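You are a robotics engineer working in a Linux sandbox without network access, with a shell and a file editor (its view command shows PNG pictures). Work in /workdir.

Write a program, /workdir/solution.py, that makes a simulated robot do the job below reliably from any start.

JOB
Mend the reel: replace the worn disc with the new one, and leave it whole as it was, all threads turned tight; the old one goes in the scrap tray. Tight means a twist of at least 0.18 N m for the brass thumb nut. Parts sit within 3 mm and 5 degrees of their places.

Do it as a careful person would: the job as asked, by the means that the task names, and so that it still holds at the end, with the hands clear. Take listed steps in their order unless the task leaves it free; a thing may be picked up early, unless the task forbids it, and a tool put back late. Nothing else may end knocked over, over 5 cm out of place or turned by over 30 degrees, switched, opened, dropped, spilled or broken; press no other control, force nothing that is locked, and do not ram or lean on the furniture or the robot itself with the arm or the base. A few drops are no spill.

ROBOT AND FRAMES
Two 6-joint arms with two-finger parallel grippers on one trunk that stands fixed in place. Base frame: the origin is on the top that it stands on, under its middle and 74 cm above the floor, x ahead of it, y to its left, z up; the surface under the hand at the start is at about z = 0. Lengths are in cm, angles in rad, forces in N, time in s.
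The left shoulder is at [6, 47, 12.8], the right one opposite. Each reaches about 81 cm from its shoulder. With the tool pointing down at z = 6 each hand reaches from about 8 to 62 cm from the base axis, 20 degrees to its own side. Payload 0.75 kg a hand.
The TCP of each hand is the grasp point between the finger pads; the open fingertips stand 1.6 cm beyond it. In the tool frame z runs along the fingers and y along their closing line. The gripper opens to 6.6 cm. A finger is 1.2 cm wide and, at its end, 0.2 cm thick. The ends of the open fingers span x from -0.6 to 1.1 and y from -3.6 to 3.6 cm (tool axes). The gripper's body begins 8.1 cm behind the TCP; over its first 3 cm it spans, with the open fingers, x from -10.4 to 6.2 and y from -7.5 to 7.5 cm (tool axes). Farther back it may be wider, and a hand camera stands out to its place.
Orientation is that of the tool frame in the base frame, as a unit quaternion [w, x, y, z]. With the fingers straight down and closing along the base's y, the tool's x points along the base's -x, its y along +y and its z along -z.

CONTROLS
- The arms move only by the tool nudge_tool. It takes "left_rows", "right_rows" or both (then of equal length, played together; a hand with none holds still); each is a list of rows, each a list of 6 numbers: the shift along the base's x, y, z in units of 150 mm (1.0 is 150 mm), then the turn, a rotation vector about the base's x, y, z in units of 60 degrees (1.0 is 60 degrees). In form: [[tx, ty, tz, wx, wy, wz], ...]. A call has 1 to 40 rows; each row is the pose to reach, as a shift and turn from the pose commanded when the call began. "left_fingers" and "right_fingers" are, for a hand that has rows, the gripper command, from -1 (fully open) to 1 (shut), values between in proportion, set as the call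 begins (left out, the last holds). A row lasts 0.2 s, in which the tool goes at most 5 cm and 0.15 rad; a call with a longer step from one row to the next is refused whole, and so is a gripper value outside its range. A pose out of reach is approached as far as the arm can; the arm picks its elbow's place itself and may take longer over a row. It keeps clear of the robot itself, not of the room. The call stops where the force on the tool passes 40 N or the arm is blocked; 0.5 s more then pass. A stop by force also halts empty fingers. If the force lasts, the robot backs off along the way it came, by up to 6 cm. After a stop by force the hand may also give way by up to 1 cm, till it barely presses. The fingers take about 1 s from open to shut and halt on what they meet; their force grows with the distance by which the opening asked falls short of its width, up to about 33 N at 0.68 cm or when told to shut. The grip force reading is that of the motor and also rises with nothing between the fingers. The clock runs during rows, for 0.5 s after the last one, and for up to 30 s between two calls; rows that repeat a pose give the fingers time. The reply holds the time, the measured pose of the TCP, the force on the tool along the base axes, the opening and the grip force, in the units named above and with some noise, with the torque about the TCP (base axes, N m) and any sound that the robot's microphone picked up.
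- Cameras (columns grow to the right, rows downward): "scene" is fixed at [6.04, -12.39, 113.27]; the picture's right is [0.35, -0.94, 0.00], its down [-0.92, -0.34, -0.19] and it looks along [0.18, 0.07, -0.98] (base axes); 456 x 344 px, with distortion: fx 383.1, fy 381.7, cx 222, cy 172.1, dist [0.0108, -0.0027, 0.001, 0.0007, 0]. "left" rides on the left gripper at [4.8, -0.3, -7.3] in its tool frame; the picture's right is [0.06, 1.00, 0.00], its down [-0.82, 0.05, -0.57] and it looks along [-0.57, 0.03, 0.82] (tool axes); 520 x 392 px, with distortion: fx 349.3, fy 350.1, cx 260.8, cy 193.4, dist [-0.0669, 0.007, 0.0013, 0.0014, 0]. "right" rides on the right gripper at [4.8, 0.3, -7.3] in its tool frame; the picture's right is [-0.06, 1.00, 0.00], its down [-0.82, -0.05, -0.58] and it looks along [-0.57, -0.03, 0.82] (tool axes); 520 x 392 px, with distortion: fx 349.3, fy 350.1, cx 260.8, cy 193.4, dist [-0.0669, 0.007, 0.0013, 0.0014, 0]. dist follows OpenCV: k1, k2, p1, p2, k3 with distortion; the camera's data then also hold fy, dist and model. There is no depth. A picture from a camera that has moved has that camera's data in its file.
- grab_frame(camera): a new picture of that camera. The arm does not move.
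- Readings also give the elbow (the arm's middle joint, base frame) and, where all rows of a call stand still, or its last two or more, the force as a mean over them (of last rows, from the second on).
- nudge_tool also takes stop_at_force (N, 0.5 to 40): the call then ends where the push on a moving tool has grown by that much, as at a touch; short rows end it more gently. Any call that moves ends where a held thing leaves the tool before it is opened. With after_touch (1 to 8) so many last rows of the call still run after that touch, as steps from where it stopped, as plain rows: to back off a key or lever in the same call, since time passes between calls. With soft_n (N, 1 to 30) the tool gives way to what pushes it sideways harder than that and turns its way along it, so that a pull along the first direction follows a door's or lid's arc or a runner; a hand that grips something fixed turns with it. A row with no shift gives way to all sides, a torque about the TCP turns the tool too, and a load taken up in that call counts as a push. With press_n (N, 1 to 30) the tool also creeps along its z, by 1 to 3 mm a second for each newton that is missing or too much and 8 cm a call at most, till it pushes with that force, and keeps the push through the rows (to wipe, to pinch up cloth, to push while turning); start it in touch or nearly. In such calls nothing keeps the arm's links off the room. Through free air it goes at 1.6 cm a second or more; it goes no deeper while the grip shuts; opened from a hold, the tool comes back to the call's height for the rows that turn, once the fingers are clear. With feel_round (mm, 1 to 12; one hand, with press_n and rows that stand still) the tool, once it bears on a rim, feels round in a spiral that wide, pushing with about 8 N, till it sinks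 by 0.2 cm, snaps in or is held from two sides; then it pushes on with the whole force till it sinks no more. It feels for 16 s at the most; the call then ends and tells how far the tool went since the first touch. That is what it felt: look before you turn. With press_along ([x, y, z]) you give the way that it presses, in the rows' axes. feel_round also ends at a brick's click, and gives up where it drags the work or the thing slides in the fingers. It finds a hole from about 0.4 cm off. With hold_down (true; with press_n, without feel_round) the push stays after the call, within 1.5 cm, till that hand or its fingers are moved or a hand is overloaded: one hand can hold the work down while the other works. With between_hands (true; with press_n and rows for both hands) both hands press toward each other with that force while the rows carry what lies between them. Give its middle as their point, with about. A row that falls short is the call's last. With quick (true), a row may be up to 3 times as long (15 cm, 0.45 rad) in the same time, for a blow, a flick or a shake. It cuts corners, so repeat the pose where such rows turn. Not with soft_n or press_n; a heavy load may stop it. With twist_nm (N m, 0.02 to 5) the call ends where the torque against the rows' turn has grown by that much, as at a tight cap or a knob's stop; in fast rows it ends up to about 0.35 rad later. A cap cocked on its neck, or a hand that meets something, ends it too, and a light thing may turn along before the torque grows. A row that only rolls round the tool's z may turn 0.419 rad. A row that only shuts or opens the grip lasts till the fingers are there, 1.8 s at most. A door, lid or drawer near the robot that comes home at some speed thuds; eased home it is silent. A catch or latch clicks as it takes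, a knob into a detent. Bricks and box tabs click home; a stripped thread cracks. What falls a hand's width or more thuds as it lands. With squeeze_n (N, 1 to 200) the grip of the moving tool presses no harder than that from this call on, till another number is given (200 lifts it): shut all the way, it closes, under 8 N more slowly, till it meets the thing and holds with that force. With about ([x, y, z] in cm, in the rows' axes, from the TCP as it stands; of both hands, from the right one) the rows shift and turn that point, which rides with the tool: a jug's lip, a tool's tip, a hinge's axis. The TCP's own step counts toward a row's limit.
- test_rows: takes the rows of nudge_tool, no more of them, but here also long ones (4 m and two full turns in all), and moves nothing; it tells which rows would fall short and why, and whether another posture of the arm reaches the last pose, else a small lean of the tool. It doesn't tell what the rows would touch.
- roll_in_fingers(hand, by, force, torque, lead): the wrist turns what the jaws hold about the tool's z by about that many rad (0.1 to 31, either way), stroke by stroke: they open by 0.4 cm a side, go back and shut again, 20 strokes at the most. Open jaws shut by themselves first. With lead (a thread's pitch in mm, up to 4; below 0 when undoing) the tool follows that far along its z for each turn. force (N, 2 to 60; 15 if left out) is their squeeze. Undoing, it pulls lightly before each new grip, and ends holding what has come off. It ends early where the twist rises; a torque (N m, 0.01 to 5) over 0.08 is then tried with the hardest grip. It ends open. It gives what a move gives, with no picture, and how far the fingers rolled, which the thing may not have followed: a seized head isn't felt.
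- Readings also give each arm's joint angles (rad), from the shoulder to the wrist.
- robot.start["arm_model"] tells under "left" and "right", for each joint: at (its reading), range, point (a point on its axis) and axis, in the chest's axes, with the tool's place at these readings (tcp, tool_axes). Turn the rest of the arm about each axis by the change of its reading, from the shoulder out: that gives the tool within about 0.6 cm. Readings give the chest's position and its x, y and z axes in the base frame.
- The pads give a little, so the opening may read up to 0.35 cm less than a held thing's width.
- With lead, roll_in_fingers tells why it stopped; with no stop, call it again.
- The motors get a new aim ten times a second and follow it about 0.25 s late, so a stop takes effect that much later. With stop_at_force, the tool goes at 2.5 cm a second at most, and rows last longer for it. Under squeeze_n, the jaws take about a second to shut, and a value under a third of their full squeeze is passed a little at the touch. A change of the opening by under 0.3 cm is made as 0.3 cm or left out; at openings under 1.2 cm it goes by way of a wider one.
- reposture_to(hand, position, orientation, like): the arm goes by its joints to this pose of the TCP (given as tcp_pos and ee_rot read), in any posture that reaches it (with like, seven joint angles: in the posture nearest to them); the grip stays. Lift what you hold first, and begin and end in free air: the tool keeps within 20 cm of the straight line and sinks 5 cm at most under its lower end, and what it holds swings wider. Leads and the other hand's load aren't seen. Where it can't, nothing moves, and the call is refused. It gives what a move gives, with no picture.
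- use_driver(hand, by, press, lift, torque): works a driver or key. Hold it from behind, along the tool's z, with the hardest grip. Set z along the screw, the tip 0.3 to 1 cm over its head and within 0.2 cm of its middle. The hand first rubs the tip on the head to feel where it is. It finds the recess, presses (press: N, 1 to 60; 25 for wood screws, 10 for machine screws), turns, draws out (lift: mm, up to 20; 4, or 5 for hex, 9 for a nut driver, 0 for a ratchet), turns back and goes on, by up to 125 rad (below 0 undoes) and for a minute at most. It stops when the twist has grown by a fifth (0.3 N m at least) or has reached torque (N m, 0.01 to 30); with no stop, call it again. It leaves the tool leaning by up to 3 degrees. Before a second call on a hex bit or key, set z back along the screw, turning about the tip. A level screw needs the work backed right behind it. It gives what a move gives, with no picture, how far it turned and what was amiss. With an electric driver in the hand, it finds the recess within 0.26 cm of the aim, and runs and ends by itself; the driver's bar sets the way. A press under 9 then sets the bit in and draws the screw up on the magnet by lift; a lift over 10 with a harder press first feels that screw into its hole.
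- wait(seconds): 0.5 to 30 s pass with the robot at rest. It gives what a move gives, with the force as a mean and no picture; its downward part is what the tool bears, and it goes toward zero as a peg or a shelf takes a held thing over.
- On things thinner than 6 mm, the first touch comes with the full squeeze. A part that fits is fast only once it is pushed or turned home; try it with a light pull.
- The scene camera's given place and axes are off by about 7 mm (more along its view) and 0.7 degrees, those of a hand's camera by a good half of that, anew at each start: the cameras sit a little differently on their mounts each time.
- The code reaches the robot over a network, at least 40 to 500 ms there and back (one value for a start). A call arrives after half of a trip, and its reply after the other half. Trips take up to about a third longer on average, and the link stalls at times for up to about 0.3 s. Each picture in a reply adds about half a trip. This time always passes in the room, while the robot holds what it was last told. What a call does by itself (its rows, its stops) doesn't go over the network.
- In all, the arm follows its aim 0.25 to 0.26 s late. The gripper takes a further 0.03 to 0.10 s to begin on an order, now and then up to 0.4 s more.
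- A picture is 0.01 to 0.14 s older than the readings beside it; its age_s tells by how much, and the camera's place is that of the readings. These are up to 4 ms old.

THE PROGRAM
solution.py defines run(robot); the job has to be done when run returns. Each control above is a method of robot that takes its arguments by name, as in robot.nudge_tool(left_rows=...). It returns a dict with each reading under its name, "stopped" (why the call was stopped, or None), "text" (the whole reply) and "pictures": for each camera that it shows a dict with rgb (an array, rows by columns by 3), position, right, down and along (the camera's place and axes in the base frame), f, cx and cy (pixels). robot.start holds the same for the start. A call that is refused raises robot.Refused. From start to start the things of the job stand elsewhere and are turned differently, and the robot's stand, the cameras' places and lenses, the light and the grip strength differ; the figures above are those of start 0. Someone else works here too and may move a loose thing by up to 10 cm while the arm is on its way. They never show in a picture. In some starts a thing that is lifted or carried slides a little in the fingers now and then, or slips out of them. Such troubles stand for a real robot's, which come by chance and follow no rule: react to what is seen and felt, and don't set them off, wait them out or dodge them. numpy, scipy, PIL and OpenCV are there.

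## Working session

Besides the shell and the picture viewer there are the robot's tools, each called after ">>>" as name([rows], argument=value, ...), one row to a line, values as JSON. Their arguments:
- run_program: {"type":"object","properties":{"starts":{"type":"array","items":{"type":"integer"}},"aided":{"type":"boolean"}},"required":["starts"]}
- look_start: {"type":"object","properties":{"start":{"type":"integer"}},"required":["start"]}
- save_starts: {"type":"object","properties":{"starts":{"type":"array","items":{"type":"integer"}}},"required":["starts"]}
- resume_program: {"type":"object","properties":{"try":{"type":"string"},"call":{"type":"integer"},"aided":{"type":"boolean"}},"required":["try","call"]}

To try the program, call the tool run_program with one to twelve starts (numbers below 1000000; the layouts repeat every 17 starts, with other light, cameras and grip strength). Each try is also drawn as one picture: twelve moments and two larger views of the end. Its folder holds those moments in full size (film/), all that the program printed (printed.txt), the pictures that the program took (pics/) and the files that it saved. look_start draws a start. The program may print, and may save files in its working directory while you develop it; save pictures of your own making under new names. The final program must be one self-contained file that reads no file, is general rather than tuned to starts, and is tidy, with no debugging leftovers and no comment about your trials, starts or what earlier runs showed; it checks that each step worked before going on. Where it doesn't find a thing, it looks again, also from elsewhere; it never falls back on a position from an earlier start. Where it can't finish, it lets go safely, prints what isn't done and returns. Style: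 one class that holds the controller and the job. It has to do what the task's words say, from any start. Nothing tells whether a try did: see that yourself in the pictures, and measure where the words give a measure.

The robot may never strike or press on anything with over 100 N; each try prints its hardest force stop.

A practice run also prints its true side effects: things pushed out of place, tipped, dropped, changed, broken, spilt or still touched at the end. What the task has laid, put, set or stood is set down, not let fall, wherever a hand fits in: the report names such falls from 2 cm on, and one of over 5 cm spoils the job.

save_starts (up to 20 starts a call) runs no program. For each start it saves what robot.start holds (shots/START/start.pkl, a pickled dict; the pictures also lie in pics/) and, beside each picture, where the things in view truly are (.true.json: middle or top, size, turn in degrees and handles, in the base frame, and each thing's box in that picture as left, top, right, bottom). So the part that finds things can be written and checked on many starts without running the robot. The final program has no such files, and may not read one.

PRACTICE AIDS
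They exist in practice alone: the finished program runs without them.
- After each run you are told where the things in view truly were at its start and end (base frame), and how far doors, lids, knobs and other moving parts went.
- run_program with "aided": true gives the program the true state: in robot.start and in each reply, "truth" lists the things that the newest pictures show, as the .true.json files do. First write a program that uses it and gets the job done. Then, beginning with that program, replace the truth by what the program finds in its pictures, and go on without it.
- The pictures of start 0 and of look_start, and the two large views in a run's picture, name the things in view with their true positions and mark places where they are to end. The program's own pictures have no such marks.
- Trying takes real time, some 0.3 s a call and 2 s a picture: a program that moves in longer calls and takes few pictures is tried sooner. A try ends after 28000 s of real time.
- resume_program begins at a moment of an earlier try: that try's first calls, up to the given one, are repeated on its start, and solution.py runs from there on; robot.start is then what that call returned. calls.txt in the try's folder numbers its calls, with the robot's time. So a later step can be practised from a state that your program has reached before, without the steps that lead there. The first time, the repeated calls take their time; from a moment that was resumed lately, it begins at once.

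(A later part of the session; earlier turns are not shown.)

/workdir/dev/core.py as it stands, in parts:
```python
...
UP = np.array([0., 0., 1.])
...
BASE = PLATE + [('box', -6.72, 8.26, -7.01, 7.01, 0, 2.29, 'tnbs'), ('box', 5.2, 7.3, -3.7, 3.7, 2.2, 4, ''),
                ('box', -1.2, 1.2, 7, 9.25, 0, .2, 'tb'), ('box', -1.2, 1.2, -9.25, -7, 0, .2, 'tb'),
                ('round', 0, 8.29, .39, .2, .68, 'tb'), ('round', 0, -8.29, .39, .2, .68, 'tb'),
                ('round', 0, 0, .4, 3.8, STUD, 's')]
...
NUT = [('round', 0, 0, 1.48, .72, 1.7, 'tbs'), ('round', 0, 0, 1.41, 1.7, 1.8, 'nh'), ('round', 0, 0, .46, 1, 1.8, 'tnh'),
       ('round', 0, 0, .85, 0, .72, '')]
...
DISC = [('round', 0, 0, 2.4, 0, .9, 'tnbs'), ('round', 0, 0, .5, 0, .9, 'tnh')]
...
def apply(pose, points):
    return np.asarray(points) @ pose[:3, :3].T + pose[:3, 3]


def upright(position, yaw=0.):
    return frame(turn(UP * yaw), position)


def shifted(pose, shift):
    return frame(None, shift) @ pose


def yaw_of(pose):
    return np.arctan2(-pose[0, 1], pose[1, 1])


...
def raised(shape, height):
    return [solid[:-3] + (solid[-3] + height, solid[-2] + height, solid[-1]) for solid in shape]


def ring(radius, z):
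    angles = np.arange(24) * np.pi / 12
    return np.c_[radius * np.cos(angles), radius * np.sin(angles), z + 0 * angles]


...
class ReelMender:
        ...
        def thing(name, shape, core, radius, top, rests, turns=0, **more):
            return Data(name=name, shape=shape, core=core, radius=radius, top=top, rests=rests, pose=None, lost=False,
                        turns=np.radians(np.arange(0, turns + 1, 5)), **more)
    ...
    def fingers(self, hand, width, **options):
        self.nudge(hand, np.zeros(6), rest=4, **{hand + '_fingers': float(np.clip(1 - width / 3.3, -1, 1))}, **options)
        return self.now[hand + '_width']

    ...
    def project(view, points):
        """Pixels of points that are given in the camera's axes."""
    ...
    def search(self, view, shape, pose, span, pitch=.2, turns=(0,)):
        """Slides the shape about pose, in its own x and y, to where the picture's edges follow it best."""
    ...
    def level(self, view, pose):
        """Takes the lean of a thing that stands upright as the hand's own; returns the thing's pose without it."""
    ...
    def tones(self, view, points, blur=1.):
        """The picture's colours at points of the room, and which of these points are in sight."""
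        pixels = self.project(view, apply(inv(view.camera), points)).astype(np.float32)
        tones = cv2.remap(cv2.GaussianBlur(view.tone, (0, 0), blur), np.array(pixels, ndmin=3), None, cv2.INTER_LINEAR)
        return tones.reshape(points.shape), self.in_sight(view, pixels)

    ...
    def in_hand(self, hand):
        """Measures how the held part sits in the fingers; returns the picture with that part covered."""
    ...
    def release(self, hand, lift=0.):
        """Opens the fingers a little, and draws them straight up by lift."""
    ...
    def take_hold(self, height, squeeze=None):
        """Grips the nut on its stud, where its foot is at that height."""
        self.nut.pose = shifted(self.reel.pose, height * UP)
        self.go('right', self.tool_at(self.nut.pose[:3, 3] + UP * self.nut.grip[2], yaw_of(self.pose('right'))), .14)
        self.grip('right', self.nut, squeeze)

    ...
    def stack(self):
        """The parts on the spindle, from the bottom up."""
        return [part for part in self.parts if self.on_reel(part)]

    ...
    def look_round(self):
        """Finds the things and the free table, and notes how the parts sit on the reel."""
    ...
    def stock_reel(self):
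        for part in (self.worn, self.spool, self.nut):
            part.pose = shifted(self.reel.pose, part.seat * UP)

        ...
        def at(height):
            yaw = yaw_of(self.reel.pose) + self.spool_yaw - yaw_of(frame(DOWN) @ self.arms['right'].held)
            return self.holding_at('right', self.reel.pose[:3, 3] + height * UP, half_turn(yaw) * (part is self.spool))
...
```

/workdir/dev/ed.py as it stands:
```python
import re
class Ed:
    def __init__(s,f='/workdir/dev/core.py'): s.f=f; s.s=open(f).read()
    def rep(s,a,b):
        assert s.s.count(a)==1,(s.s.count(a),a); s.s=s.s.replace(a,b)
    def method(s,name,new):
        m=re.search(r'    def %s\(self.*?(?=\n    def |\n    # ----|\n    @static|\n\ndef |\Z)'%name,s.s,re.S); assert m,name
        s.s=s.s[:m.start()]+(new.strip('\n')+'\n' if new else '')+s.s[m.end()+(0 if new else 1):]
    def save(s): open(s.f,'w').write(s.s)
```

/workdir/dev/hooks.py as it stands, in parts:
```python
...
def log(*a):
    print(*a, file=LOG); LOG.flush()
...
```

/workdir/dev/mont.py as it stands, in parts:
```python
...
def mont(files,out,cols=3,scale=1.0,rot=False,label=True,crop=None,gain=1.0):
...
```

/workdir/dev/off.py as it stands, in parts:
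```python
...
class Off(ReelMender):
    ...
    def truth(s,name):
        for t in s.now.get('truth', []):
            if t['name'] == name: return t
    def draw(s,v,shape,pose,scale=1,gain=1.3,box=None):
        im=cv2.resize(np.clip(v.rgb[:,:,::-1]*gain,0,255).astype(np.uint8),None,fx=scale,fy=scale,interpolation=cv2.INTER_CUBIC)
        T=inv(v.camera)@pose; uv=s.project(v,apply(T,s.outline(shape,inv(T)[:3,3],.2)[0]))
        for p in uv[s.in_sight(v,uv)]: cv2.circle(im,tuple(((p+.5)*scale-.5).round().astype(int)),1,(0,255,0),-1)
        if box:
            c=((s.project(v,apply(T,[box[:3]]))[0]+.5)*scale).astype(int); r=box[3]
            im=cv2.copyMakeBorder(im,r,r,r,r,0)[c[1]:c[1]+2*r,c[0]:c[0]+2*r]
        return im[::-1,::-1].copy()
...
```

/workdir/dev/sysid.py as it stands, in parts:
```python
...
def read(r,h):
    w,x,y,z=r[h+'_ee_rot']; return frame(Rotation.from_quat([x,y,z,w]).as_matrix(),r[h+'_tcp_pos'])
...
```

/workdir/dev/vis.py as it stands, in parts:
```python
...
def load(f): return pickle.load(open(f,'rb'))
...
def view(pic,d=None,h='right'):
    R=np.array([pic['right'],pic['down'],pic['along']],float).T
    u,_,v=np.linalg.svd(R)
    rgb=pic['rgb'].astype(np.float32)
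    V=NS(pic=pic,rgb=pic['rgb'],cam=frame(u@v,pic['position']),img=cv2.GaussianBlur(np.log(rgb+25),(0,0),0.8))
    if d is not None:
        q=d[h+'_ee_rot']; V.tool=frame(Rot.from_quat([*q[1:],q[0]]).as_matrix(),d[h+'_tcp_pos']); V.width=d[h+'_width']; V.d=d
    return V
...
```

```bash
cd /workdir && cat > dev/t.py <<'E'
import pickle,glob,re,numpy as np,collections
np.set_printoptions(precision=2,suppress=True,linewidth=200)
D=collections.defaultdict(list)
for d in sorted(glob.glob('runs/016_start*')):
    if d.endswith(('t11','t13')): continue
    ctx=''
    for l in open(d+'/log.txt'):
        m=re.match(r'#\d+ > (\w+) (?:right |left )?(.*?) ?t \d',l)
        if m: ctx=m.group(1)+' '+m.group(2)
        m=re.match(r'#\d+   fit (\d+) .* m ([\d.]+) s ([\d.]+)',l)
        if m: D[ctx,int(m.group(1))].append((float(m.group(2)),float(m.group(3))))
for k,v in sorted(D.items()):
    v=np.array(v); print(k,len(v),'match',np.sort(v[:,0])[:5],'med %.2f'%np.median(v[:,0]),'seen min %.2f'%v[:,1].min())
for d in sorted(glob.glob('runs/016_start*')):
    st,calls,*_=pickle.load(open(d+'/rec.pkl','rb'))
    T={}
    for c in calls:
        if not isinstance(c[2],str):
            for t in c[2].get('truth',[]): T[t['name']]=t
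    print(d,[T[k]['centre'] for k in ('walnut spool','brass thumb nut','new disc')])
E
python dev/t.py
```

```text
('check new disc', 2) 10 match [0.82 0.83 0.84 0.84 0.85] med 0.85 seen min 0.86
('check new disc', 10) 10 match [0.82 0.82 0.83 0.85 0.89] med 0.90 seen min 0.68
('check nut', 4) 20 match [0.59 0.62 0.64 0.64 0.68] med 0.71 seen min 1.00
('check nut', 10) 20 match [0.64 0.65 0.66 0.7  0.72] med 0.77 seen min 0.81
('check nut', 20) 20 match [0.74 0.75 0.76 0.77 0.77] med 0.79 seen min 0.65
('check spool', 10) 12 match [0.67 0.68 0.68 0.72 0.75] med 0.76 seen min 0.82
('check spool', 16) 12 match [0.72 0.78 0.78 0.79 0.8 ] med 0.81 seen min 0.65
('check worn disc', 2) 10 match [0.78 0.82 0.82 0.83 0.83] med 0.84 seen min 0.85
('park ', 2) 44 match [0.63 0.69 0.71 0.73 0.76] med 0.90 seen min 1.00
('park ', 10) 48 match [0.51 0.54 0.55 0.58 0.64] med 0.77 seen min 0.48
('park .', 2) 32 match [0.65 0.65 0.68 0.68 0.7 ] med 0.84 seen min 1.00
('park .', 10) 4 match [0.61 0.7  0.78 0.78] med 0.74 seen min 0.52
('sight new disc', 2) 22 match [0.67 0.73 0.77 0.78 0.8 ] med 0.90 seen min 1.00
('sight nut', 4) 24 match [0.23 0.62 0.67 0.7  0.71] med 0.77 seen min 1.00
('sight reel', 8) 16 match [0.5  0.77 0.8  0.8  0.81] med 0.86 seen min 0.61
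('sight reel', 20) 36 match [0.58 0.79 0.8  0.81 0.81] med 0.86 seen min 0.71
('sight scrap tray', 1) 22 match [0.58 0.66 0.7  0.71 0.77] med 0.80 seen min 0.62
('sight spool', 10) 52 match [0.46 0.66 0.69 0.69 0.72] med 0.82 seen min 0.81
('sight worn disc', 2) 76 match [0.25 0.64 0.65 0.65 0.69] med 0.84 seen min 1.00
('thread new disc', 2) 40 match [0.52 0.62 0.63 0.63 0.64] med 0.71 seen min 1.00
('thread new disc', 8) 10 match [0.94 0.94 0.95 0.96 0.96] med 0.96 seen min 0.37
('thread nut', 2) 44 match [0.69 0.73 0.73 0.76 0.76] med 0.88 seen min 1.00
('thread nut', 16) 11 match [0.75 0.8  0.86 0.86 0.88] med 0.89 seen min 0.41
('thread spool', 10) 48 match [0.53 0.53 0.54 0.55 0.55] med 0.77 seen min 0.50
runs/016_start10 [[23.0, -22.1, 6.1], [23.0, -22.0, 8.9], [22.9, -22.0, 4.3]]
runs/016_start11 [[28.0, -37.1, 6.1], [33.7, -20.0, 0.9], [14.7, -14.4, 2.7]]
runs/016_start12 [[28.0, -27.1, 6.1], [28.0, -27.0, 8.9], [27.9, -27.1, 4.3]]
runs/016_start13 [[27.9, -27.0, 6.1], [42.5, -30.0, 0.9], [27.9, -27.0, 4.3]]
runs/016_start14 [[28.0, -37.1, 6.1], [28.0, -37.0, 8.9], [27.9, -37.0, 4.3]]
runs/016_start15 [[23.0, -32.1, 6.1], [23.0, -32.0, 8.9], [22.9, -32.0, 4.3]]
runs/016_start2 [[23.0, -32.1, 6.1], [23.0, -32.0, 8.9], [22.9, -32.0, 4.3]]
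runs/016_start3 [[13.0, -22.1, 6.1], [13.0, -22.0, 8.9], [12.9, -22.0, 4.3]]
runs/016_start6 [[28.0, -27.1, 6.1], [28.0, -27.0, 8.9], [27.9, -27.0, 4.3]]
runs/016_start7 [[23.0, -32.1, 6.1], [23.0, -32.0, 8.9], [23.0, -32.1, 4.3]]
runs/016_start8 [[28.0, -37.0, 6.1], [28.0, -37.0, 8.9], [27.9, -37.0, 4.3]]
runs/016_start9 [[13.1, -27.0, 6.1], [13.0, -27.0, 8.9], [13.0, -27.0, 4.3]]
```

```bash
cd /workdir && cp dev/core.py dev/core_v2.py && cat > dev/t.py <<'E'
from ed import Ed
e=Ed()
e.method('looks_like','''
    def looks_like(self, view, thing, pose):
        """Tells the dark disc from the pale one, and the nut from the spool's brass hub."""
        if thing is self.nut:
            offset = (pose - self.spool.pose)[:3, 3]
            return norm(offset[:2]) > 2.4 or offset[2] > 4
        if thing.shape is not DISC:
            return True
        face, shown = self.tones(view, apply(pose, ring(1.5, .9)))
        dark = np.median(face[shown, 0]) < np.median(view.tone[~view.covered, 0]) - .2
        return dark == (thing is self.worn)
''')
e.method('measure','''
    def measure(self, view, thing, span):
        """Corrects a thing's pose, and the hand's lean, by a close picture; tells whether the thing was there."""
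        riders = self.stack() if thing is self.reel else []
        shape = thing.shape + [solid for part in riders for solid in raised(part.core, part.seat)]
        lean = self.arms[view.hand].doubt * (2 if thing is self.reel else .3 if thing is self.tray else 1)
        pose, doubt = thing.pose, [1, 1, 1, lean, lean, .001]
        if thing.core and len(thing.turns) > 1:
            pose, span = self.fit(view, thing.core, self.search(view, thing.core, pose, span).pose, doubt).pose, .2
        doubt[5] = .001 if thing.shape is thing.core else .05
        found = self.fit(view, shape, self.search(view, shape, pose, span, .2, thing.turns).pose, doubt)
        if found.match < (.68 if thing is self.reel else .55) or found.seen < .3 or not self.looks_like(view, thing, found.pose):
            return False
        pose = found.pose if thing is self.tray else self.level(view, found.pose)
        for part in riders:
            part.pose = shifted(part.pose, (pose - thing.pose)[:3, 3])
        thing.pose, thing.lost = upright(pose[:3, 3], yaw_of(pose)), False
        return True
''')
e.save()
E
(cd dev && python t.py) && cat > dev/t2.py <<'E'
import glob,re,sys,time
sys.path.insert(0,'dev')
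from off import *
for d in sorted(glob.glob('runs/016_start*')+glob.glob('runs/014_start*')):
    L=open(d+'/log.txt').read()
    m=re.search(r'spot reel [\d.]+ \[(.*?)\].*?#(\d+)   fit',L,re.S)
    p=[np.fromstring(x,sep=' ') for x in re.findall(r'spot reel [\d.]+ \[(.*?)\]',L.split('> find new')[0])]
    o=Off(d); v=o.at(int(m.group(2))); o.reel.pose=upright(p[0]); o.stock_reel()
    f=o.fit; M=[]
    def fit(*a): r=f(*a); M.append(round(r.match,2)); return r
    o.fit=fit; t=time.time()
    ok=o.measure(v,o.reel,4.4); print(d,ok,M,o.reel.pose[:3,3],'%.1f'%np.degrees(yaw_of(o.reel.pose)),'%.1fs'%(time.time()-t))
E
python dev/t2.py
```

```text
runs/014_start0 True [np.float64(0.82), np.float64(0.89)] [ 27.47 -16.66   0.07] -0.8 0.3s
runs/014_start1 True [np.float64(0.91), np.float64(0.85)] [  8.29 -21.39  -0.28] 0.6 0.3s
runs/014_start2 True [np.float64(0.86), np.float64(0.93)] [ 22.9  -32.34  -0.08] -4.3 0.3s
runs/014_start3 True [np.float64(0.88), np.float64(0.93)] [ 12.95 -22.54   0.21] -4.0 0.3s
runs/014_start4 True [np.float64(0.85), np.float64(0.9)] [ 12.41 -27.19  -0.06] -0.1 0.3s
runs/014_start5 True [np.float64(0.81), np.float64(0.92)] [ 27.84 -36.7   -0.05] 2.8 0.3s
runs/016_start10 True [np.float64(0.82), np.float64(0.89)] [ 21.82 -21.1   -0.14] -0.7 0.3s
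runs/016_start11 True [np.float64(0.64), np.float64(0.9)] [ 28.21 -37.4   -0.31] -178.2 0.3s
runs/016_start12 True [np.float64(0.83), np.float64(0.9)] [ 28.14 -27.29  -0.04] 0.5 0.3s
runs/016_start13 True [np.float64(0.83), np.float64(0.86)] [ 27.76 -26.5   -0.11] 2.4 0.3s
runs/016_start14 True [np.float64(0.85), np.float64(0.92)] [ 28.2  -37.67  -0.17] -3.6 0.3s
runs/016_start15 True [np.float64(0.82), np.float64(0.88)] [ 22.74 -32.11  -0.1 ] 0.3 0.3s
runs/016_start2 True [np.float64(0.81), np.float64(0.91)] [ 22.76 -32.39  -0.15] -4.3 0.3s
runs/016_start3 True [np.float64(0.92), np.float64(0.95)] [ 12.99 -22.56   0.23] -3.9 0.3s
runs/016_start6 True [np.float64(0.77), np.float64(0.83)] [ 27.7  -26.94  -0.09] 0.2 0.3s
runs/016_start7 True [np.float64(0.93), np.float64(0.95)] [ 23.21 -31.29  -0.07] 4.7 0.3s
runs/016_start8 True [np.float64(0.81), np.float64(0.87)] [ 27.75 -36.53  -0.1 ] 1.5 0.3s
runs/016_start9 True [np.float64(0.65), np.float64(0.91)] [ 12.6  -27.    -0.19] -0.5 0.3s
```

```bash
cd /workdir && cat > dev/t2.py <<'E'
import glob,re,sys,time
sys.path.insert(0,'dev')
from off import *
for d in sorted(glob.glob('runs/016_start*')+glob.glob('runs/014_start*')):
    L=open(d+'/log.txt').read()
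    ns=[int(x) for x in re.findall(r'#(\d+)   fit',L)[:2]]
    p=[np.fromstring(x,sep=' ') for x in re.findall(r'spot reel [\d.]+ \[(.*?)\]',L.split('> find new')[0])]
    o=Off(d); o.reel.pose=upright(p[0]); out=[]
    for n in ns:
        v=o.at(n); o.stock_reel()
        ok=o.measure(v,o.reel,4.4)
        S=BASE+[s for part in o.stack() for s in raised(part.core,part.seat)]
        for a in (0,np.pi):
            P=upright(o.reel.pose[:3,3],(yaw_of(o.reel.pose)+np.pi/2)%np.pi-np.pi/2+a)
            r=o.fit(v,S,P,[1,1,1,.1,.1,.05]); out+=[r.match,o.search(v,S,r.pose,0).score]
    print(d,np.array(out))
E
python dev/t2.py; python dev/mont.py runs/016_start11/fit_032*.jpg runs/016_start11/fit_034*.jpg -o viz/m.png -c 2 -s 1.3 -r
```

```text
runs/014_start0 [0.89 0.84 0.86 0.66 0.82 0.68 0.78 0.66]
runs/014_start1 [0.85 0.85 0.88 0.66 0.86 0.6  0.83 0.64]
runs/014_start2 [0.93 0.85 0.85 0.66 0.86 0.67 0.81 0.65]
runs/014_start3 [0.93 0.71 0.89 0.67 0.85 0.67 0.79 0.64]
runs/014_start4 [0.9  0.71 0.88 0.65 0.83 0.64 0.78 0.62]
runs/014_start5 [0.91 0.81 0.88 0.66 0.87 0.61 0.85 0.65]
runs/016_start10 [0.89 0.73 0.86 0.64 0.82 0.63 0.76 0.6 ]
runs/016_start11 [0.95 0.69 0.91 0.72 0.9  0.65 0.85 0.62]
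runs/016_start12 [0.89 0.83 0.87 0.67 0.86 0.62 0.81 0.67]
runs/016_start13 [0.86 0.79 0.86 0.65 0.84 0.65 0.8  0.62]
runs/016_start14 [0.92 0.72 0.88 0.65 0.83 0.62 0.8  0.6 ]
runs/016_start15 [0.88 0.73 0.87 0.66 0.85 0.63 0.84 0.6 ]
runs/016_start2 [0.91 0.85 0.86 0.67 0.84 0.66 0.79 0.63]
runs/016_start3 [0.95 0.71 0.91 0.67 0.87 0.65 0.81 0.63]
runs/016_start6 [0.83 0.71 0.79 0.64 0.77 0.62 0.73 0.61]
runs/016_start7 [0.96 0.76 0.92 0.74 0.87 0.64 0.84 0.62]
runs/016_start8 [0.88 0.78 0.84 0.66 0.85 0.68 0.81 0.66]
runs/016_start9 [0.91 0.71 0.87 0.66 0.84 0.67 0.8  0.64]
```

View /workdir/viz/m.png

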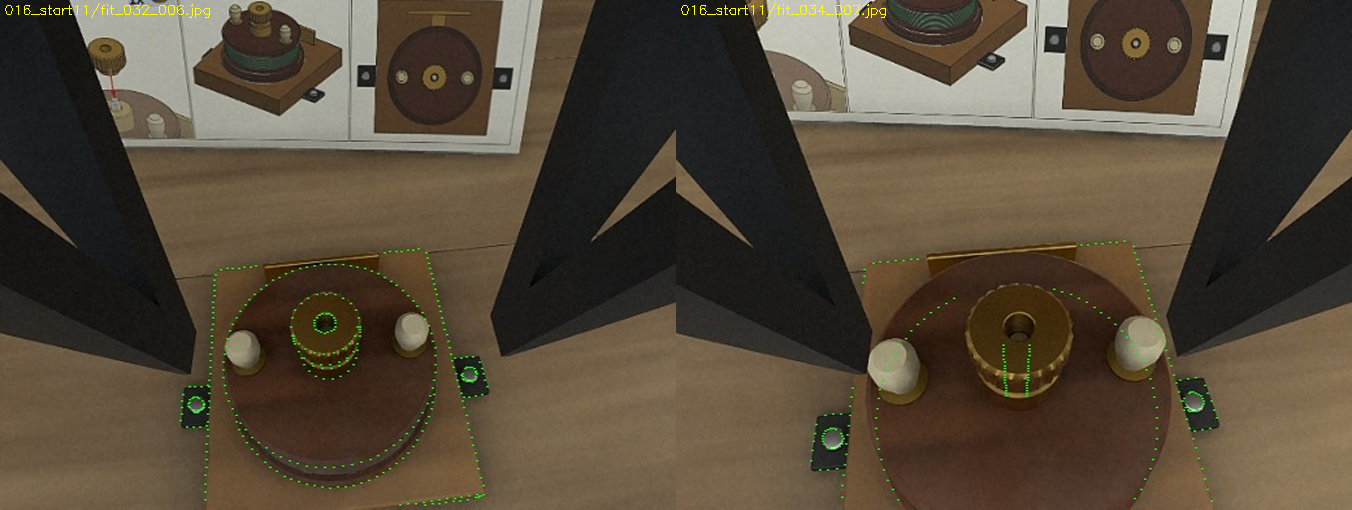

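```bash
cd /workdir && cat > dev/t.py <<'E'
from ed import Ed
e=Ed()
e.rep('''        found = self.fit(view, shape, self.search(view, shape, pose, span, .2, thing.turns).pose, doubt)
''','''        found = max((self.fit(view, shape, self.search(view, shape, pose, span, .2, turns).pose, doubt)
                     for turns in np.array_split(thing.turns, min(2, len(thing.turns)))), key=lambda found: found.match)
''')
e.save()
E
(cd dev && python t.py) && cat > dev/e10.py <<'E'
def script(m):
    m.look_round()
    m.fingers('right', m.nut.gape)
    m.take_hold(8.0)
    for k in range(2):
        view = m.in_hand('right')
        ok = m.measure(view, m.reel, 1)
        P = m.pose('right') @ m.arms['right'].held
        print('offset', ok, (P - m.reel.pose)[:3, 3], 'face', apply(P, [0, 0, 1.8]) - m.reel.pose[:3, 3], 'tilt', np.degrees(P[:2, 2]), 'reel yaw %.1f' % np.degrees(yaw_of(m.reel.pose)))
    m.release('right', 3)
E
cat dev/core.py dev/hooks.py dev/e10.py > solution.py
```

```text
(no output)
```

>>> run_program(starts=[2,3,6,7,8,9,10,11,12,13,14,15], aided=true)

```text
start 2: the program ran to its end; ended at 61 s after 36 calls; force stops 0; side effects: none; picture: runs/017_start2/film.png
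truly, at the start (base frame, cm): new disc middle [26.7, -1.9, 2.7], turned -108.0 degrees; walnut spool middle [23.0, -32.0, 6.1], turned -90.0 degrees; brass thumb nut middle [23.0, -32.0, 8.9], turned -90.0 degrees; scrap top [17.7, 14.1, 0.4], turned -113.0 degrees; reel leaflet middle [57.4, -36.4, 13.3], turned -71.0 degrees; reel grease can middle [68.5, 45.0, 2.5], turned -14.0 degrees; spool of line middle [66.5, 35.0, 3.0], turned 0.0 degrees
truly, at the end (base frame, cm): new disc middle [26.7, -1.9, 2.7], turned -108.0 degrees; walnut spool middle [23.0, -32.0, 6.1], turned -90.0 degrees; brass thumb nut middle [23.0, -32.0, 8.9], turned -90.0 degrees; scrap top [17.7, 14.1, 0.4], turned -113.0 degrees; spares block middle [26.7, -1.9, 1.6], turned -108.0 degrees; reel leaflet middle [57.4, -36.4, 13.3], turned -71.0 degrees; scrap tray middle [17.7, 14.1, 1.4], turned -113.0 degrees
offset True [ 0.04 -0.01  7.91] face [ 0.11 -0.01  9.71] tilt [2.09 0.12] reel yaw -4.7
offset True [ 0.06 -0.01  7.89] face [ 0.12 -0.01  9.68] tilt [1.79 0.13] reel yaw -4.7

start 3: the program ran to its end; ended at 60 s after 37 calls; force stops 0; side effects: none; picture: runs/017_start3/film.png
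truly, at the start (base frame, cm): new disc middle [19.2, 4.4, 2.7], turned -98.0 degrees; walnut spool middle [13.0, -22.0, 6.1], turned -90.0 degrees; brass thumb nut middle [13.0, -22.0, 8.9], turned -90.0 degrees; scrap top [2.7, 24.8, 0.4], turned -93.0 degrees; reel leaflet middle [36.6, -34.7, 13.3], turned -100.0 degrees; spool of line middle [56.5, 45.0, 3.0], turned 0.0 degrees; reel grease can middle [58.5, 55.0, 2.5], turned -14.0 degrees; spool of line middle [58.5, -67.0, 3.0], turned 14.0 degrees
truly, at the end (base frame, cm): new disc middle [19.2, 4.4, 2.7], turned -98.0 degrees; walnut spool middle [13.0, -22.0, 6.1], turned -90.0 degrees; brass thumb nut middle [13.0, -22.0, 8.9], turned -90.0 degrees; scrap top [2.7, 24.8, 0.4], turned -93.0 degrees; reel leaflet middle [36.6, -34.7, 13.3], turned -100.0 degrees; spares block middle [19.2, 4.4, 1.6], turned -98.0 degrees; scrap tray middle [2.7, 24.8, 1.4], turned -93.0 degrees
offset True [0.07 0.   7.92] face [ 0.11 -0.    9.72] tilt [ 1.41 -0.21] reel yaw -4.0
offset True [0.07 0.   7.92] face [ 0.12 -0.01  9.72] tilt [ 1.43 -0.21] reel yaw -4.0

start 6: the program ran to its end; ended at 56 s after 35 calls; force stops 0; side effects: none; picture: runs/017_start6/film.png
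truly, at the start (base frame, cm): new disc middle [36.2, -4.7, 2.7], turned -91.0 degrees; walnut spool middle [28.0, -27.0, 6.1], turned -90.0 degrees; brass thumb nut middle [28.0, -27.0, 8.9], turned -90.0 degrees; scrap top [21.7, 21.6, 0.4], turned -117.0 degrees; reel leaflet middle [51.6, -40.6, 13.3], turned -87.0 degrees; scrap tray middle [21.7, 21.6, 1.4], turned -117.0 degrees; spares block middle [36.2, -4.7, 1.6], turned -91.0 degrees
truly, at the end (base frame, cm): new disc middle [36.2, -4.7, 2.7], turned -91.0 degrees; walnut spool middle [28.0, -27.0, 6.1], turned -90.0 degrees; brass thumb nut middle [28.0, -27.0, 8.9], turned -90.0 degrees; scrap top [21.7, 21.6, 0.4], turned -117.0 degrees; spares block middle [36.2, -4.7, 1.6], turned -91.0 degrees; reel leaflet middle [51.6, -40.6, 13.3], turned -87.0 degrees; scrap tray middle [21.7, 21.6, 1.4], turned -117.0 degrees
offset True [0.03 0.   7.92] face [ 0.09 -0.02  9.72] tilt [ 2.1  -0.58] reel yaw -0.5
offset True [0.02 0.   7.93] face [ 0.09 -0.02  9.73] tilt [ 2.27 -0.59] reel yaw -0.5

start 7: the program ran to its end; ended at 50 s after 35 calls; force stops 0; side effects: none; picture: runs/017_start7/film.png
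truly, at the start (base frame, cm): new disc middle [12.0, -10.9, 2.7], turned -123.0 degrees; walnut spool middle [23.0, -32.0, 6.1], turned -90.0 degrees; brass thumb nut middle [23.0, -32.0, 8.9], turned -90.0 degrees; scrap top [28.1, -15.2, 0.4], turned -115.0 degrees; reel leaflet middle [51.6, -39.2, 13.3], turned -78.0 degrees; scrap tray middle [28.1, -15.2, 1.4], turned -115.0 degrees; spares block middle [12.0, -10.9, 1.6], turned -123.0 degrees
truly, at the end (base frame, cm): new disc middle [12.0, -10.9, 2.7], turned -123.0 degrees; walnut spool middle [23.0, -32.0, 6.1], turned -90.0 degrees; brass thumb nut middle [23.0, -32.0, 8.9], turned -90.0 degrees; scrap tray middle [28.1, -15.2, 1.4], turned -115.0 degrees; spares block middle [12.0, -10.9, 1.6], turned -123.0 degrees; reel leaflet middle [51.6, -39.2, 13.3], turned -78.0 degrees
offset True [ 0.06 -0.02  7.94] face [ 0.1  -0.01  9.74] tilt [1.46 0.15] reel yaw 5.6
offset True [ 0.05 -0.01  7.94] face [ 0.1  -0.01  9.74] tilt [1.57 0.14] reel yaw 5.6

start 8: the program ran to its end; ended at 53 s after 34 calls; force stops 0; side effects: none; picture: runs/017_start8/film.png
truly, at the start (base frame, cm): new disc middle [27.2, -1.1, 2.7], turned -104.0 degrees; walnut spool middle [28.0, -37.0, 6.1], turned -90.0 degrees; brass thumb nut middle [28.0, -37.0, 8.9], turned -90.0 degrees; scrap top [28.7, -18.6, 0.4], turned 8.0 degrees; reel leaflet middle [50.7, -57.3, 13.3], turned -88.0 degrees; scrap tray middle [28.7, -18.6, 1.4], turned 8.0 degrees
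truly, at the end (base frame, cm): new disc middle [27.2, -1.1, 2.7], turned -104.0 degrees; walnut spool middle [28.0, -37.0, 6.1], turned -90.0 degrees; brass thumb nut middle [28.0, -37.0, 8.9], turned -90.0 degrees; scrap top [28.7, -18.6, 0.4], turned 8.0 degrees; scrap tray middle [28.7, -18.6, 1.4], turned 8.0 degrees; reel leaflet middle [50.7, -57.3, 13.3], turned -88.0 degrees; spares block middle [27.2, -1.1, 1.6], turned -104.0 degrees
offset True [0.05 0.   7.9 ] face [ 0.1  -0.01  9.7 ] tilt [ 1.62 -0.45] reel yaw 0.9
offset True [0.04 0.   7.92] face [ 0.1  -0.01  9.72] tilt [ 2.03 -0.58] reel yaw 0.9

start 9: the program ran to its end; ended at 71 s after 38 calls; force stops 0; side effects: none; picture: runs/017_start9/film.png
truly, at the start (base frame, cm): new disc middle [10.8, 1.8, 2.7], turned -78.0 degrees; walnut spool middle [13.0, -27.0, 6.1], turned -90.0 degrees; brass thumb nut middle [13.0, -27.0, 8.9], turned -90.0 degrees; scrap top [23.4, 16.7, 0.4], turned -126.0 degrees; reel leaflet middle [46.5, -38.5, 13.3], turned -80.0 degrees; spool of line middle [56.5, 40.0, 3.0], turned 0.0 degrees; reel grease can middle [58.5, 50.0, 2.5], turned -14.0 degrees; scrap tray middle [23.4, 16.7, 1.4], turned -126.0 degrees
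truly, at the end (base frame, cm): new disc middle [10.8, 1.8, 2.7], turned -78.0 degrees; walnut spool middle [13.0, -27.0, 6.1], turned -90.0 degrees; brass thumb nut middle [13.0, -27.0, 8.9], turned -90.0 degrees; scrap top [23.4, 16.7, 0.4], turned -126.0 degrees; spares block middle [10.8, 1.8, 1.6], turned -78.0 degrees; reel leaflet middle [46.5, -38.5, 13.3], turned -80.0 degrees; scrap tray middle [23.4, 16.7, 1.4], turned -126.0 degrees
offset True [ 0.06 -0.01  7.9 ] face [ 0.11 -0.01  9.7 ] tilt [ 1.6 -0. ] reel yaw -0.8
offset True [ 0.03 -0.01  7.93] face [ 0.1  -0.01  9.73] tilt [2.11 0.03] reel yaw -0.8

start 10: the program ran to its end; ended at 55 s after 34 calls; force stops 0; side effects: none; picture: runs/017_start10/film.png
truly, at the start (base frame, cm): new disc middle [29.2, 0.5, 2.7], turned -107.0 degrees; walnut spool middle [23.0, -22.0, 6.1], turned -90.0 degrees; brass thumb nut middle [23.0, -22.0, 8.9], turned -90.0 degrees; scrap top [9.6, 21.2, 0.4], turned -92.0 degrees; spares block middle [29.2, 0.5, 1.6], turned -107.0 degrees; reel leaflet middle [52.5, -37.9, 13.3], turned -74.0 degrees; scrap tray middle [9.6, 21.2, 1.4], turned -92.0 degrees
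truly, at the end (base frame, cm): new disc middle [29.2, 0.5, 2.7], turned -107.0 degrees; walnut spool middle [23.0, -22.0, 6.1], turned -90.0 degrees; brass thumb nut middle [23.0, -22.0, 8.9], turned -90.0 degrees; scrap top [9.6, 21.2, 0.4], turned -92.0 degrees; spares block middle [29.2, 0.5, 1.6], turned -107.0 degrees; reel leaflet middle [52.5, -37.9, 13.3], turned -74.0 degrees; scrap tray middle [9.6, 21.2, 1.4], turned -92.0 degrees
offset True [ 0.04 -0.01  7.92] face [ 0.1  -0.02  9.72] tilt [ 2.08 -0.34] reel yaw -1.5
offset True [ 0.03 -0.11  8.  ] face [ 0.07 -0.02  9.79] tilt [1.46 3.09] reel yaw -1.5

start 11: the program ran to its end; ended at 55 s after 37 calls; force stops 0; side effects: none; picture: runs/017_start11/film.png
truly, at the start (base frame, cm): new disc middle [14.7, -14.4, 2.7], turned -124.0 degrees; walnut spool middle [28.0, -37.0, 6.1], turned -90.0 degrees; brass thumb nut middle [28.0, -37.0, 8.9], turned -90.0 degrees; scrap top [26.6, 11.8, 0.4], turned -82.0 degrees; reel leaflet middle [59.1, -35.2, 13.3], turned -100.0 degrees; spares block middle [14.7, -14.4, 1.6], turned -124.0 degrees; reel grease can middle [73.5, 40.0, 2.5], turned -14.0 degrees; spool of line middle [71.5, 30.0, 3.0], turned 0.0 degrees
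truly, at the end (base frame, cm): new disc middle [14.7, -14.4, 2.7], turned -124.0 degrees; walnut spool middle [28.0, -37.0, 6.1], turned -90.0 degrees; brass thumb nut middle [28.0, -37.0, 8.9], turned -90.0 degrees; scrap top [26.6, 11.8, 0.4], turned -82.0 degrees; spares block middle [14.7, -14.4, 1.6], turned -124.0 degrees; reel leaflet middle [59.1, -35.2, 13.3], turned -100.0 degrees; scrap tray middle [26.6, 11.8, 1.4], turned -82.0 degrees
offset True [0.06 0.   7.92] face [ 0.11 -0.    9.72] tilt [ 1.39 -0.24] reel yaw 3.1
offset True [ 0.07 -0.    7.92] face [ 0.11 -0.01  9.72] tilt [ 1.45 -0.13] reel yaw 3.1

start 12: the program ran to its end; ended at 63 s after 36 calls; force stops 0; side effects: none; picture: runs/017_start12/film.png
truly, at the start (base frame, cm): new disc middle [28.9, 9.5, 2.7], turned -94.0 degrees; walnut spool middle [28.0, -27.0, 6.1], turned -90.0 degrees; brass thumb nut middle [28.0, -27.0, 8.9], turned -90.0 degrees; scrap top [32.0, 22.2, 0.4], turned -112.0 degrees; spares block middle [28.9, 9.5, 1.6], turned -94.0 degrees; scrap tray middle [32.0, 22.2, 1.4], turned -112.0 degrees; reel leaflet middle [63.4, -32.4, 13.3], turned -93.0 degrees
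truly, at the end (base frame, cm): new disc middle [28.9, 9.5, 2.7], turned -94.0 degrees; walnut spool middle [28.0, -27.0, 6.1], turned -90.0 degrees; brass thumb nut middle [28.0, -27.0, 8.9], turned -90.0 degrees; scrap top [32.0, 22.2, 0.4], turned -112.0 degrees; scrap tray middle [32.0, 22.2, 1.4], turned -112.0 degrees; reel leaflet middle [63.4, -32.4, 13.3], turned -93.0 degrees; spares block middle [28.9, 9.5, 1.6], turned -94.0 degrees
offset True [ 0.1  -0.01  7.99] face [ 0.09 -0.    9.79] tilt [-0.61  0.32] reel yaw 0.6
offset True [0.13 0.   7.97] face [ 0.1  -0.    9.77] tilt [-0.83 -0.17] reel yaw 0.6

start 13: the program ran to its end; ended at 58 s after 34 calls; force stops 0; side effects: none; picture: runs/017_start13/film.png
truly, at the start (base frame, cm): new disc middle [15.3, -5.2, 2.7], turned -125.0 degrees; walnut spool middle [28.0, -27.0, 6.1], turned -90.0 degrees; brass thumb nut middle [28.0, -27.0, 8.9], turned -90.0 degrees; scrap top [30.3, -8.6, 0.4], turned -48.0 degrees; reel leaflet middle [62.0, -37.1, 13.3], turned -110.0 degrees
truly, at the end (base frame, cm): new disc middle [15.3, -5.2, 2.7], turned -125.0 degrees; walnut spool middle [28.0, -27.0, 6.1], turned -90.0 degrees; brass thumb nut middle [28.0, -27.0, 8.9], turned -90.0 degrees; scrap top [30.3, -8.6, 0.4], turned -48.0 degrees; scrap tray middle [30.3, -8.6, 1.4], turned -48.0 degrees; spares block middle [15.3, -5.2, 1.6], turned -125.0 degrees; reel leaflet middle [62.0, -37.1, 13.3], turned -110.0 degrees
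offset True [ 0.04 -0.02  7.95] face [ 0.09 -0.02  9.74] tilt [1.76 0.01] reel yaw 2.3
offset True [ 0.06 -0.02  7.93] face [ 0.11 -0.02  9.73] tilt [1.5  0.07] reel yaw 2.3

start 14: the program ran to its end; ended at 51 s after 34 calls; force stops 0; side effects: none; picture: runs/017_start14/film.png
truly, at the start (base frame, cm): new disc middle [23.5, -14.4, 2.7], turned -96.0 degrees; walnut spool middle [28.0, -37.0, 6.1], turned -90.0 degrees; brass thumb nut middle [28.0, -37.0, 8.9], turned -90.0 degrees; scrap top [22.1, 11.6, 0.4], turned -74.0 degrees; reel leaflet middle [52.7, -41.0, 13.3], turned -103.0 degrees; spares block middle [23.5, -14.4, 1.6], turned -96.0 degrees
truly, at the end (base frame, cm): new disc middle [23.5, -14.4, 2.7], turned -96.0 degrees; walnut spool middle [28.0, -37.0, 6.1], turned -90.0 degrees; brass thumb nut middle [28.0, -37.0, 8.9], turned -90.0 degrees; scrap top [22.1, 11.6, 0.4], turned -74.0 degrees; reel leaflet middle [52.7, -41.0, 13.3], turned -103.0 degrees; spares block middle [23.5, -14.4, 1.6], turned -96.0 degrees; scrap tray middle [22.1, 11.6, 1.4], turned -74.0 degrees
offset True [0.05 0.   7.91] face [ 0.1  -0.01  9.7 ] tilt [ 1.72 -0.25] reel yaw -3.1
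offset True [0.06 0.   7.9 ] face [ 0.12 -0.01  9.7 ] tilt [ 1.76 -0.21] reel yaw -3.1

start 15: the program ran to its end; ended at 56 s after 34 calls; force stops 0; side effects: none; picture: runs/017_start15/film.png
truly, at the start (base frame, cm): new disc middle [28.2, -0.8, 2.7], turned -94.0 degrees; walnut spool middle [23.0, -32.0, 6.1], turned -90.0 degrees; brass thumb nut middle [23.0, -32.0, 8.9], turned -90.0 degrees; scrap top [21.5, -12.8, 0.4], turned 161.0 degrees; reel leaflet middle [55.0, -34.9, 13.3], turned -70.0 degrees; scrap tray middle [21.5, -12.8, 1.4], turned 161.0 degrees
truly, at the end (base frame, cm): walnut spool middle [23.0, -32.0, 6.1], turned -90.0 degrees; brass thumb nut middle [23.0, -32.0, 8.9], turned -90.0 degrees; scrap tray middle [21.5, -12.8, 1.4], turned 161.0 degrees; reel leaflet middle [55.0, -34.9, 13.3], turned -70.0 degrees; spares block middle [28.2, -0.8, 1.6], turned -94.0 degrees
offset True [ 0.04 -0.01  7.92] face [ 0.1  -0.    9.71] tilt [1.67 0.1 ] reel yaw -0.0
offset True [ 0.04 -0.01  7.93] face [ 0.1  -0.01  9.73] tilt [2.01 0.1 ] reel yaw -0.0
```

```bash
cd /workdir && cat > dev/t2.py <<'E'
import glob,re,sys,time
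sys.path.insert(0,'dev')
from off import *
data=[]
for d in sorted(glob.glob('runs/017_start*')):
    L=open(d+'/log.txt').read()
    n,p,y=re.findall(r'#(\d+)   fit 20 \[(.*?)\] yaw (\S+)',L)[-1]
    o=Off(d); v=o.at(int(n)); o.reel.pose=upright(np.fromstring(p,sep=' '),np.radians(float(y))); o.stock_reel()
    cov=v.covered.copy()
    rims=np.vstack([ring(1.65,z) for z in (0,1.8)])
    hull=cv2.convexHull(o.project(v,apply(inv(v.camera)@o.nut.pose,rims)).astype(np.int32))
    v.covered=cv2.fillConvexPoly(np.uint8(v.covered),hull,1)>0; v.grain[v.covered]=0
    assert o.measure(v,o.reel,1)
    v.covered=cov&False
    data.append((o,v))
for R,r,zh in [(1.42,.46,1.8),(1.40,.46,1.8),(1.40,.44,1.8),(1.40,.45,1.78),(1.40,.46,1.76),(1.39,.45,1.8),(1.40,.48,1.8),(1.40,.45,1.82)]:
    S=[('round',0,0,R,1.7,1.8,'tn'),('round',0,0,r,1,zh,'tnh')]; out=[]
    for o,v in data:
        f=o.fit(v,S,shifted(o.reel.pose,8*UP),[.5,.5,.5,.1,.1,.001])
        out.append([*(f.pose-o.reel.pose)[:3,3],*(apply(f.pose,[0,0,1.8])-o.reel.pose[:3,3])[[0,2]],*np.degrees(f.pose[:2,2]),f.match])
    print(R,r,zh,np.mean(out,0),np.std(out,0))
mont([o.draw(v,[('round',0,0,1.4,1.7,1.8,'tn'),('round',0,0,.45,1,1.8,'tnh')],shifted(o.reel.pose,8*UP),4,1.5,(0,0,1.5,260)) for o,v in data[:6]],'viz/m.png',3)
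E
python dev/t2.py
```

```text
1.42 0.46 1.8 [ 0.04 -0.    7.93  0.1   9.73  1.84 -0.15  0.87] [0.02 0.01 0.01 0.01 0.01 0.28 0.23 0.05]
1.4 0.46 1.8 [-0.03 -0.    8.04  0.03  9.84  1.89 -0.08  0.92] [0.02 0.01 0.01 0.01 0.01 0.29 0.22 0.06]
1.4 0.44 1.8 [-0.02  0.    8.03  0.03  9.82  1.66 -0.22  0.96] [0.02 0.01 0.01 0.01 0.01 0.34 0.36 0.02]
1.4 0.45 1.78 [-0.03  0.    8.03  0.03  9.83  1.95 -0.15  0.97] [0.02 0.01 0.01 0.01 0.01 0.31 0.23 0.02]
1.4 0.46 1.76 [-0.03 -0.    8.04  0.04  9.84  2.04 -0.11  0.94] [0.02 0.01 0.01 0.01 0.01 0.36 0.2  0.03]
1.39 0.45 1.8 [-0.05  0.    8.08  0.    9.88  1.77 -0.14  0.87] [0.02 0.01 0.01 0.01 0.01 0.27 0.24 0.05]
1.4 0.48 1.8 [-0.03 -0.    8.05  0.03  9.84  2.03 -0.08  0.9 ] [0.02 0.01 0.01 0.01 0.01 0.38 0.19 0.03]
1.4 0.45 1.82 [-0.02  0.    8.04  0.04  9.84  1.74 -0.17  0.91] [0.02 0.01 0.02 0.01 0.02 0.33 0.24 0.06]
```

View /workdir/viz/m.png

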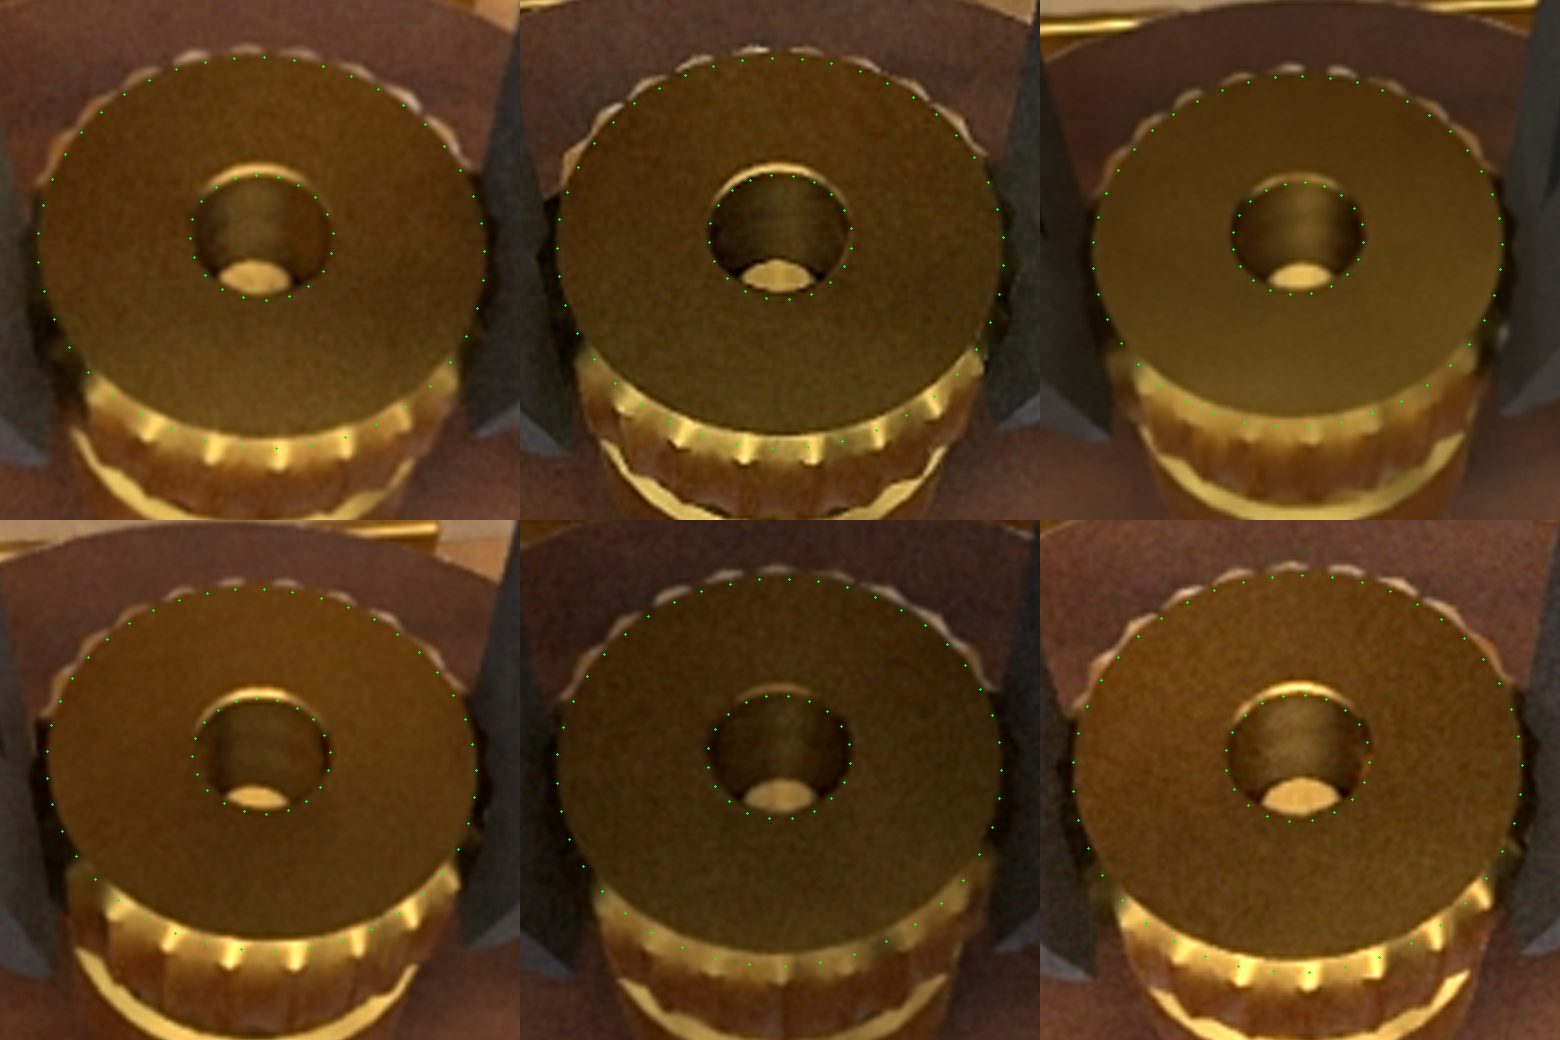

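```bash
cd /workdir && python - <<'E'
s=open('dev/t2.py').read()
s=s[:s.index('for R,r,zh')]+'''
for Rf,Rn,r,zh in [(1.40,1.40,.445,1.79),(1.41,1.37,.445,1.79),(1.42,1.36,.445,1.79),(1.41,1.35,.445,1.79),(1.40,1.36,.445,1.79),(1.42,1.38,.445,1.79),(1.43,1.37,.445,1.79)]:
    S=[('round',0,0,Rf,1.7,1.8,'th'),('round',0,0,Rn,1.7,1.8,'nh'),('round',0,0,r,1,zh,'tnh')]; out=[]
    for o,v in data:
        f=o.fit(v,S,shifted(o.reel.pose,8*UP),[.5,.5,.5,.1,.1,.001])
        out.append([*(f.pose-o.reel.pose)[:3,3],*(apply(f.pose,[0,0,1.8])-o.reel.pose[:3,3])[[0,2]],*np.degrees(f.pose[:2,2]),f.match])
    print(Rf,Rn,r,zh,np.mean(out,0),np.std(out,0))
'''
open('dev/t2.py','w').write(s)
E
python dev/t2.py
```

```text
1.4 1.4 0.445 1.79 [-0.02  0.    8.03  0.03  9.83  1.8  -0.23  0.97] [0.02 0.01 0.01 0.01 0.01 0.28 0.38 0.02]
1.41 1.37 0.445 1.79 [-0.    0.    8.01  0.03  9.81  0.85 -0.12  0.93] [0.02 0.01 0.01 0.01 0.01 0.31 0.26 0.02]
1.42 1.36 0.445 1.79 [ 0.03  0.    7.97  0.04  9.77  0.26 -0.19  0.88] [0.02 0.01 0.02 0.01 0.02 0.33 0.36 0.03]
1.41 1.35 0.445 1.79 [ 0.01  0.    8.01  0.01  9.81  0.1  -0.19  0.86] [0.02 0.01 0.02 0.01 0.02 0.39 0.3  0.03]
1.4 1.36 0.445 1.79 [-0.03  0.    8.06 -0.    9.86  0.78 -0.15  0.9 ] [0.02 0.01 0.01 0.01 0.01 0.35 0.21 0.03]
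1.42 1.38 0.445 1.79 [ 0.03 -0.    7.96  0.06  9.76  0.96 -0.12  0.92] [0.02 0.01 0.01 0.01 0.01 0.32 0.29 0.02]
1.43 1.37 0.445 1.79 [ 0.06 -0.    7.93  0.07  9.72  0.42 -0.16  0.89] [0.02 0.01 0.02 0.01 0.02 0.35 0.39 0.04]
```

```bash
cd /workdir && cat > dev/t2.py <<'E'
import glob,re,sys,time
sys.path.insert(0,'dev')
from off import *
data=[]
for d in sorted(glob.glob('runs/016_start*')):
    if d.endswith('t11'): continue
    L=open(d+'/log.txt').read(); o=Off(d)
    for k,(n,p,m) in enumerate(re.findall(r'#(\d+)   fit 4 \[(.*?)\].* m (\S+)',L)):
        if float(m)<.4 or k>7: continue
        v=o.at(int(n)); P=upright(np.fromstring(p,sep=' ')); t=o.truth('brass thumb nut')
        true=t is not None and norm(np.array(t['centre'])-P[:3,3]-.9*UP)<1.8
        data.append(Data(m=o,v=v,pose=P,true=true,name=d[9:]+'#'+n,old=float(m)))
pickle.dump(data,open('/tmp/nutdata.pkl','wb'))
print(len(data),[d.name for d in data if not d.true])
sel=[d for d in data if d.true][::6][:8]+[d for d in data if not d.true][:4]
mont([d.m.draw(d.v,NUT,d.m.fit(d.v,NUT,d.pose,[1,1,1,.012,.012,.001]).pose,3,1.4,(0,0,1.2,190)) for d in sel],'viz/m.png',4)
E
python dev/t2.py
```

```text
51 ['start13#366', 'start13#382', 'start13#384', 'start13#400', 'start13#402', 'start13#417']
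```

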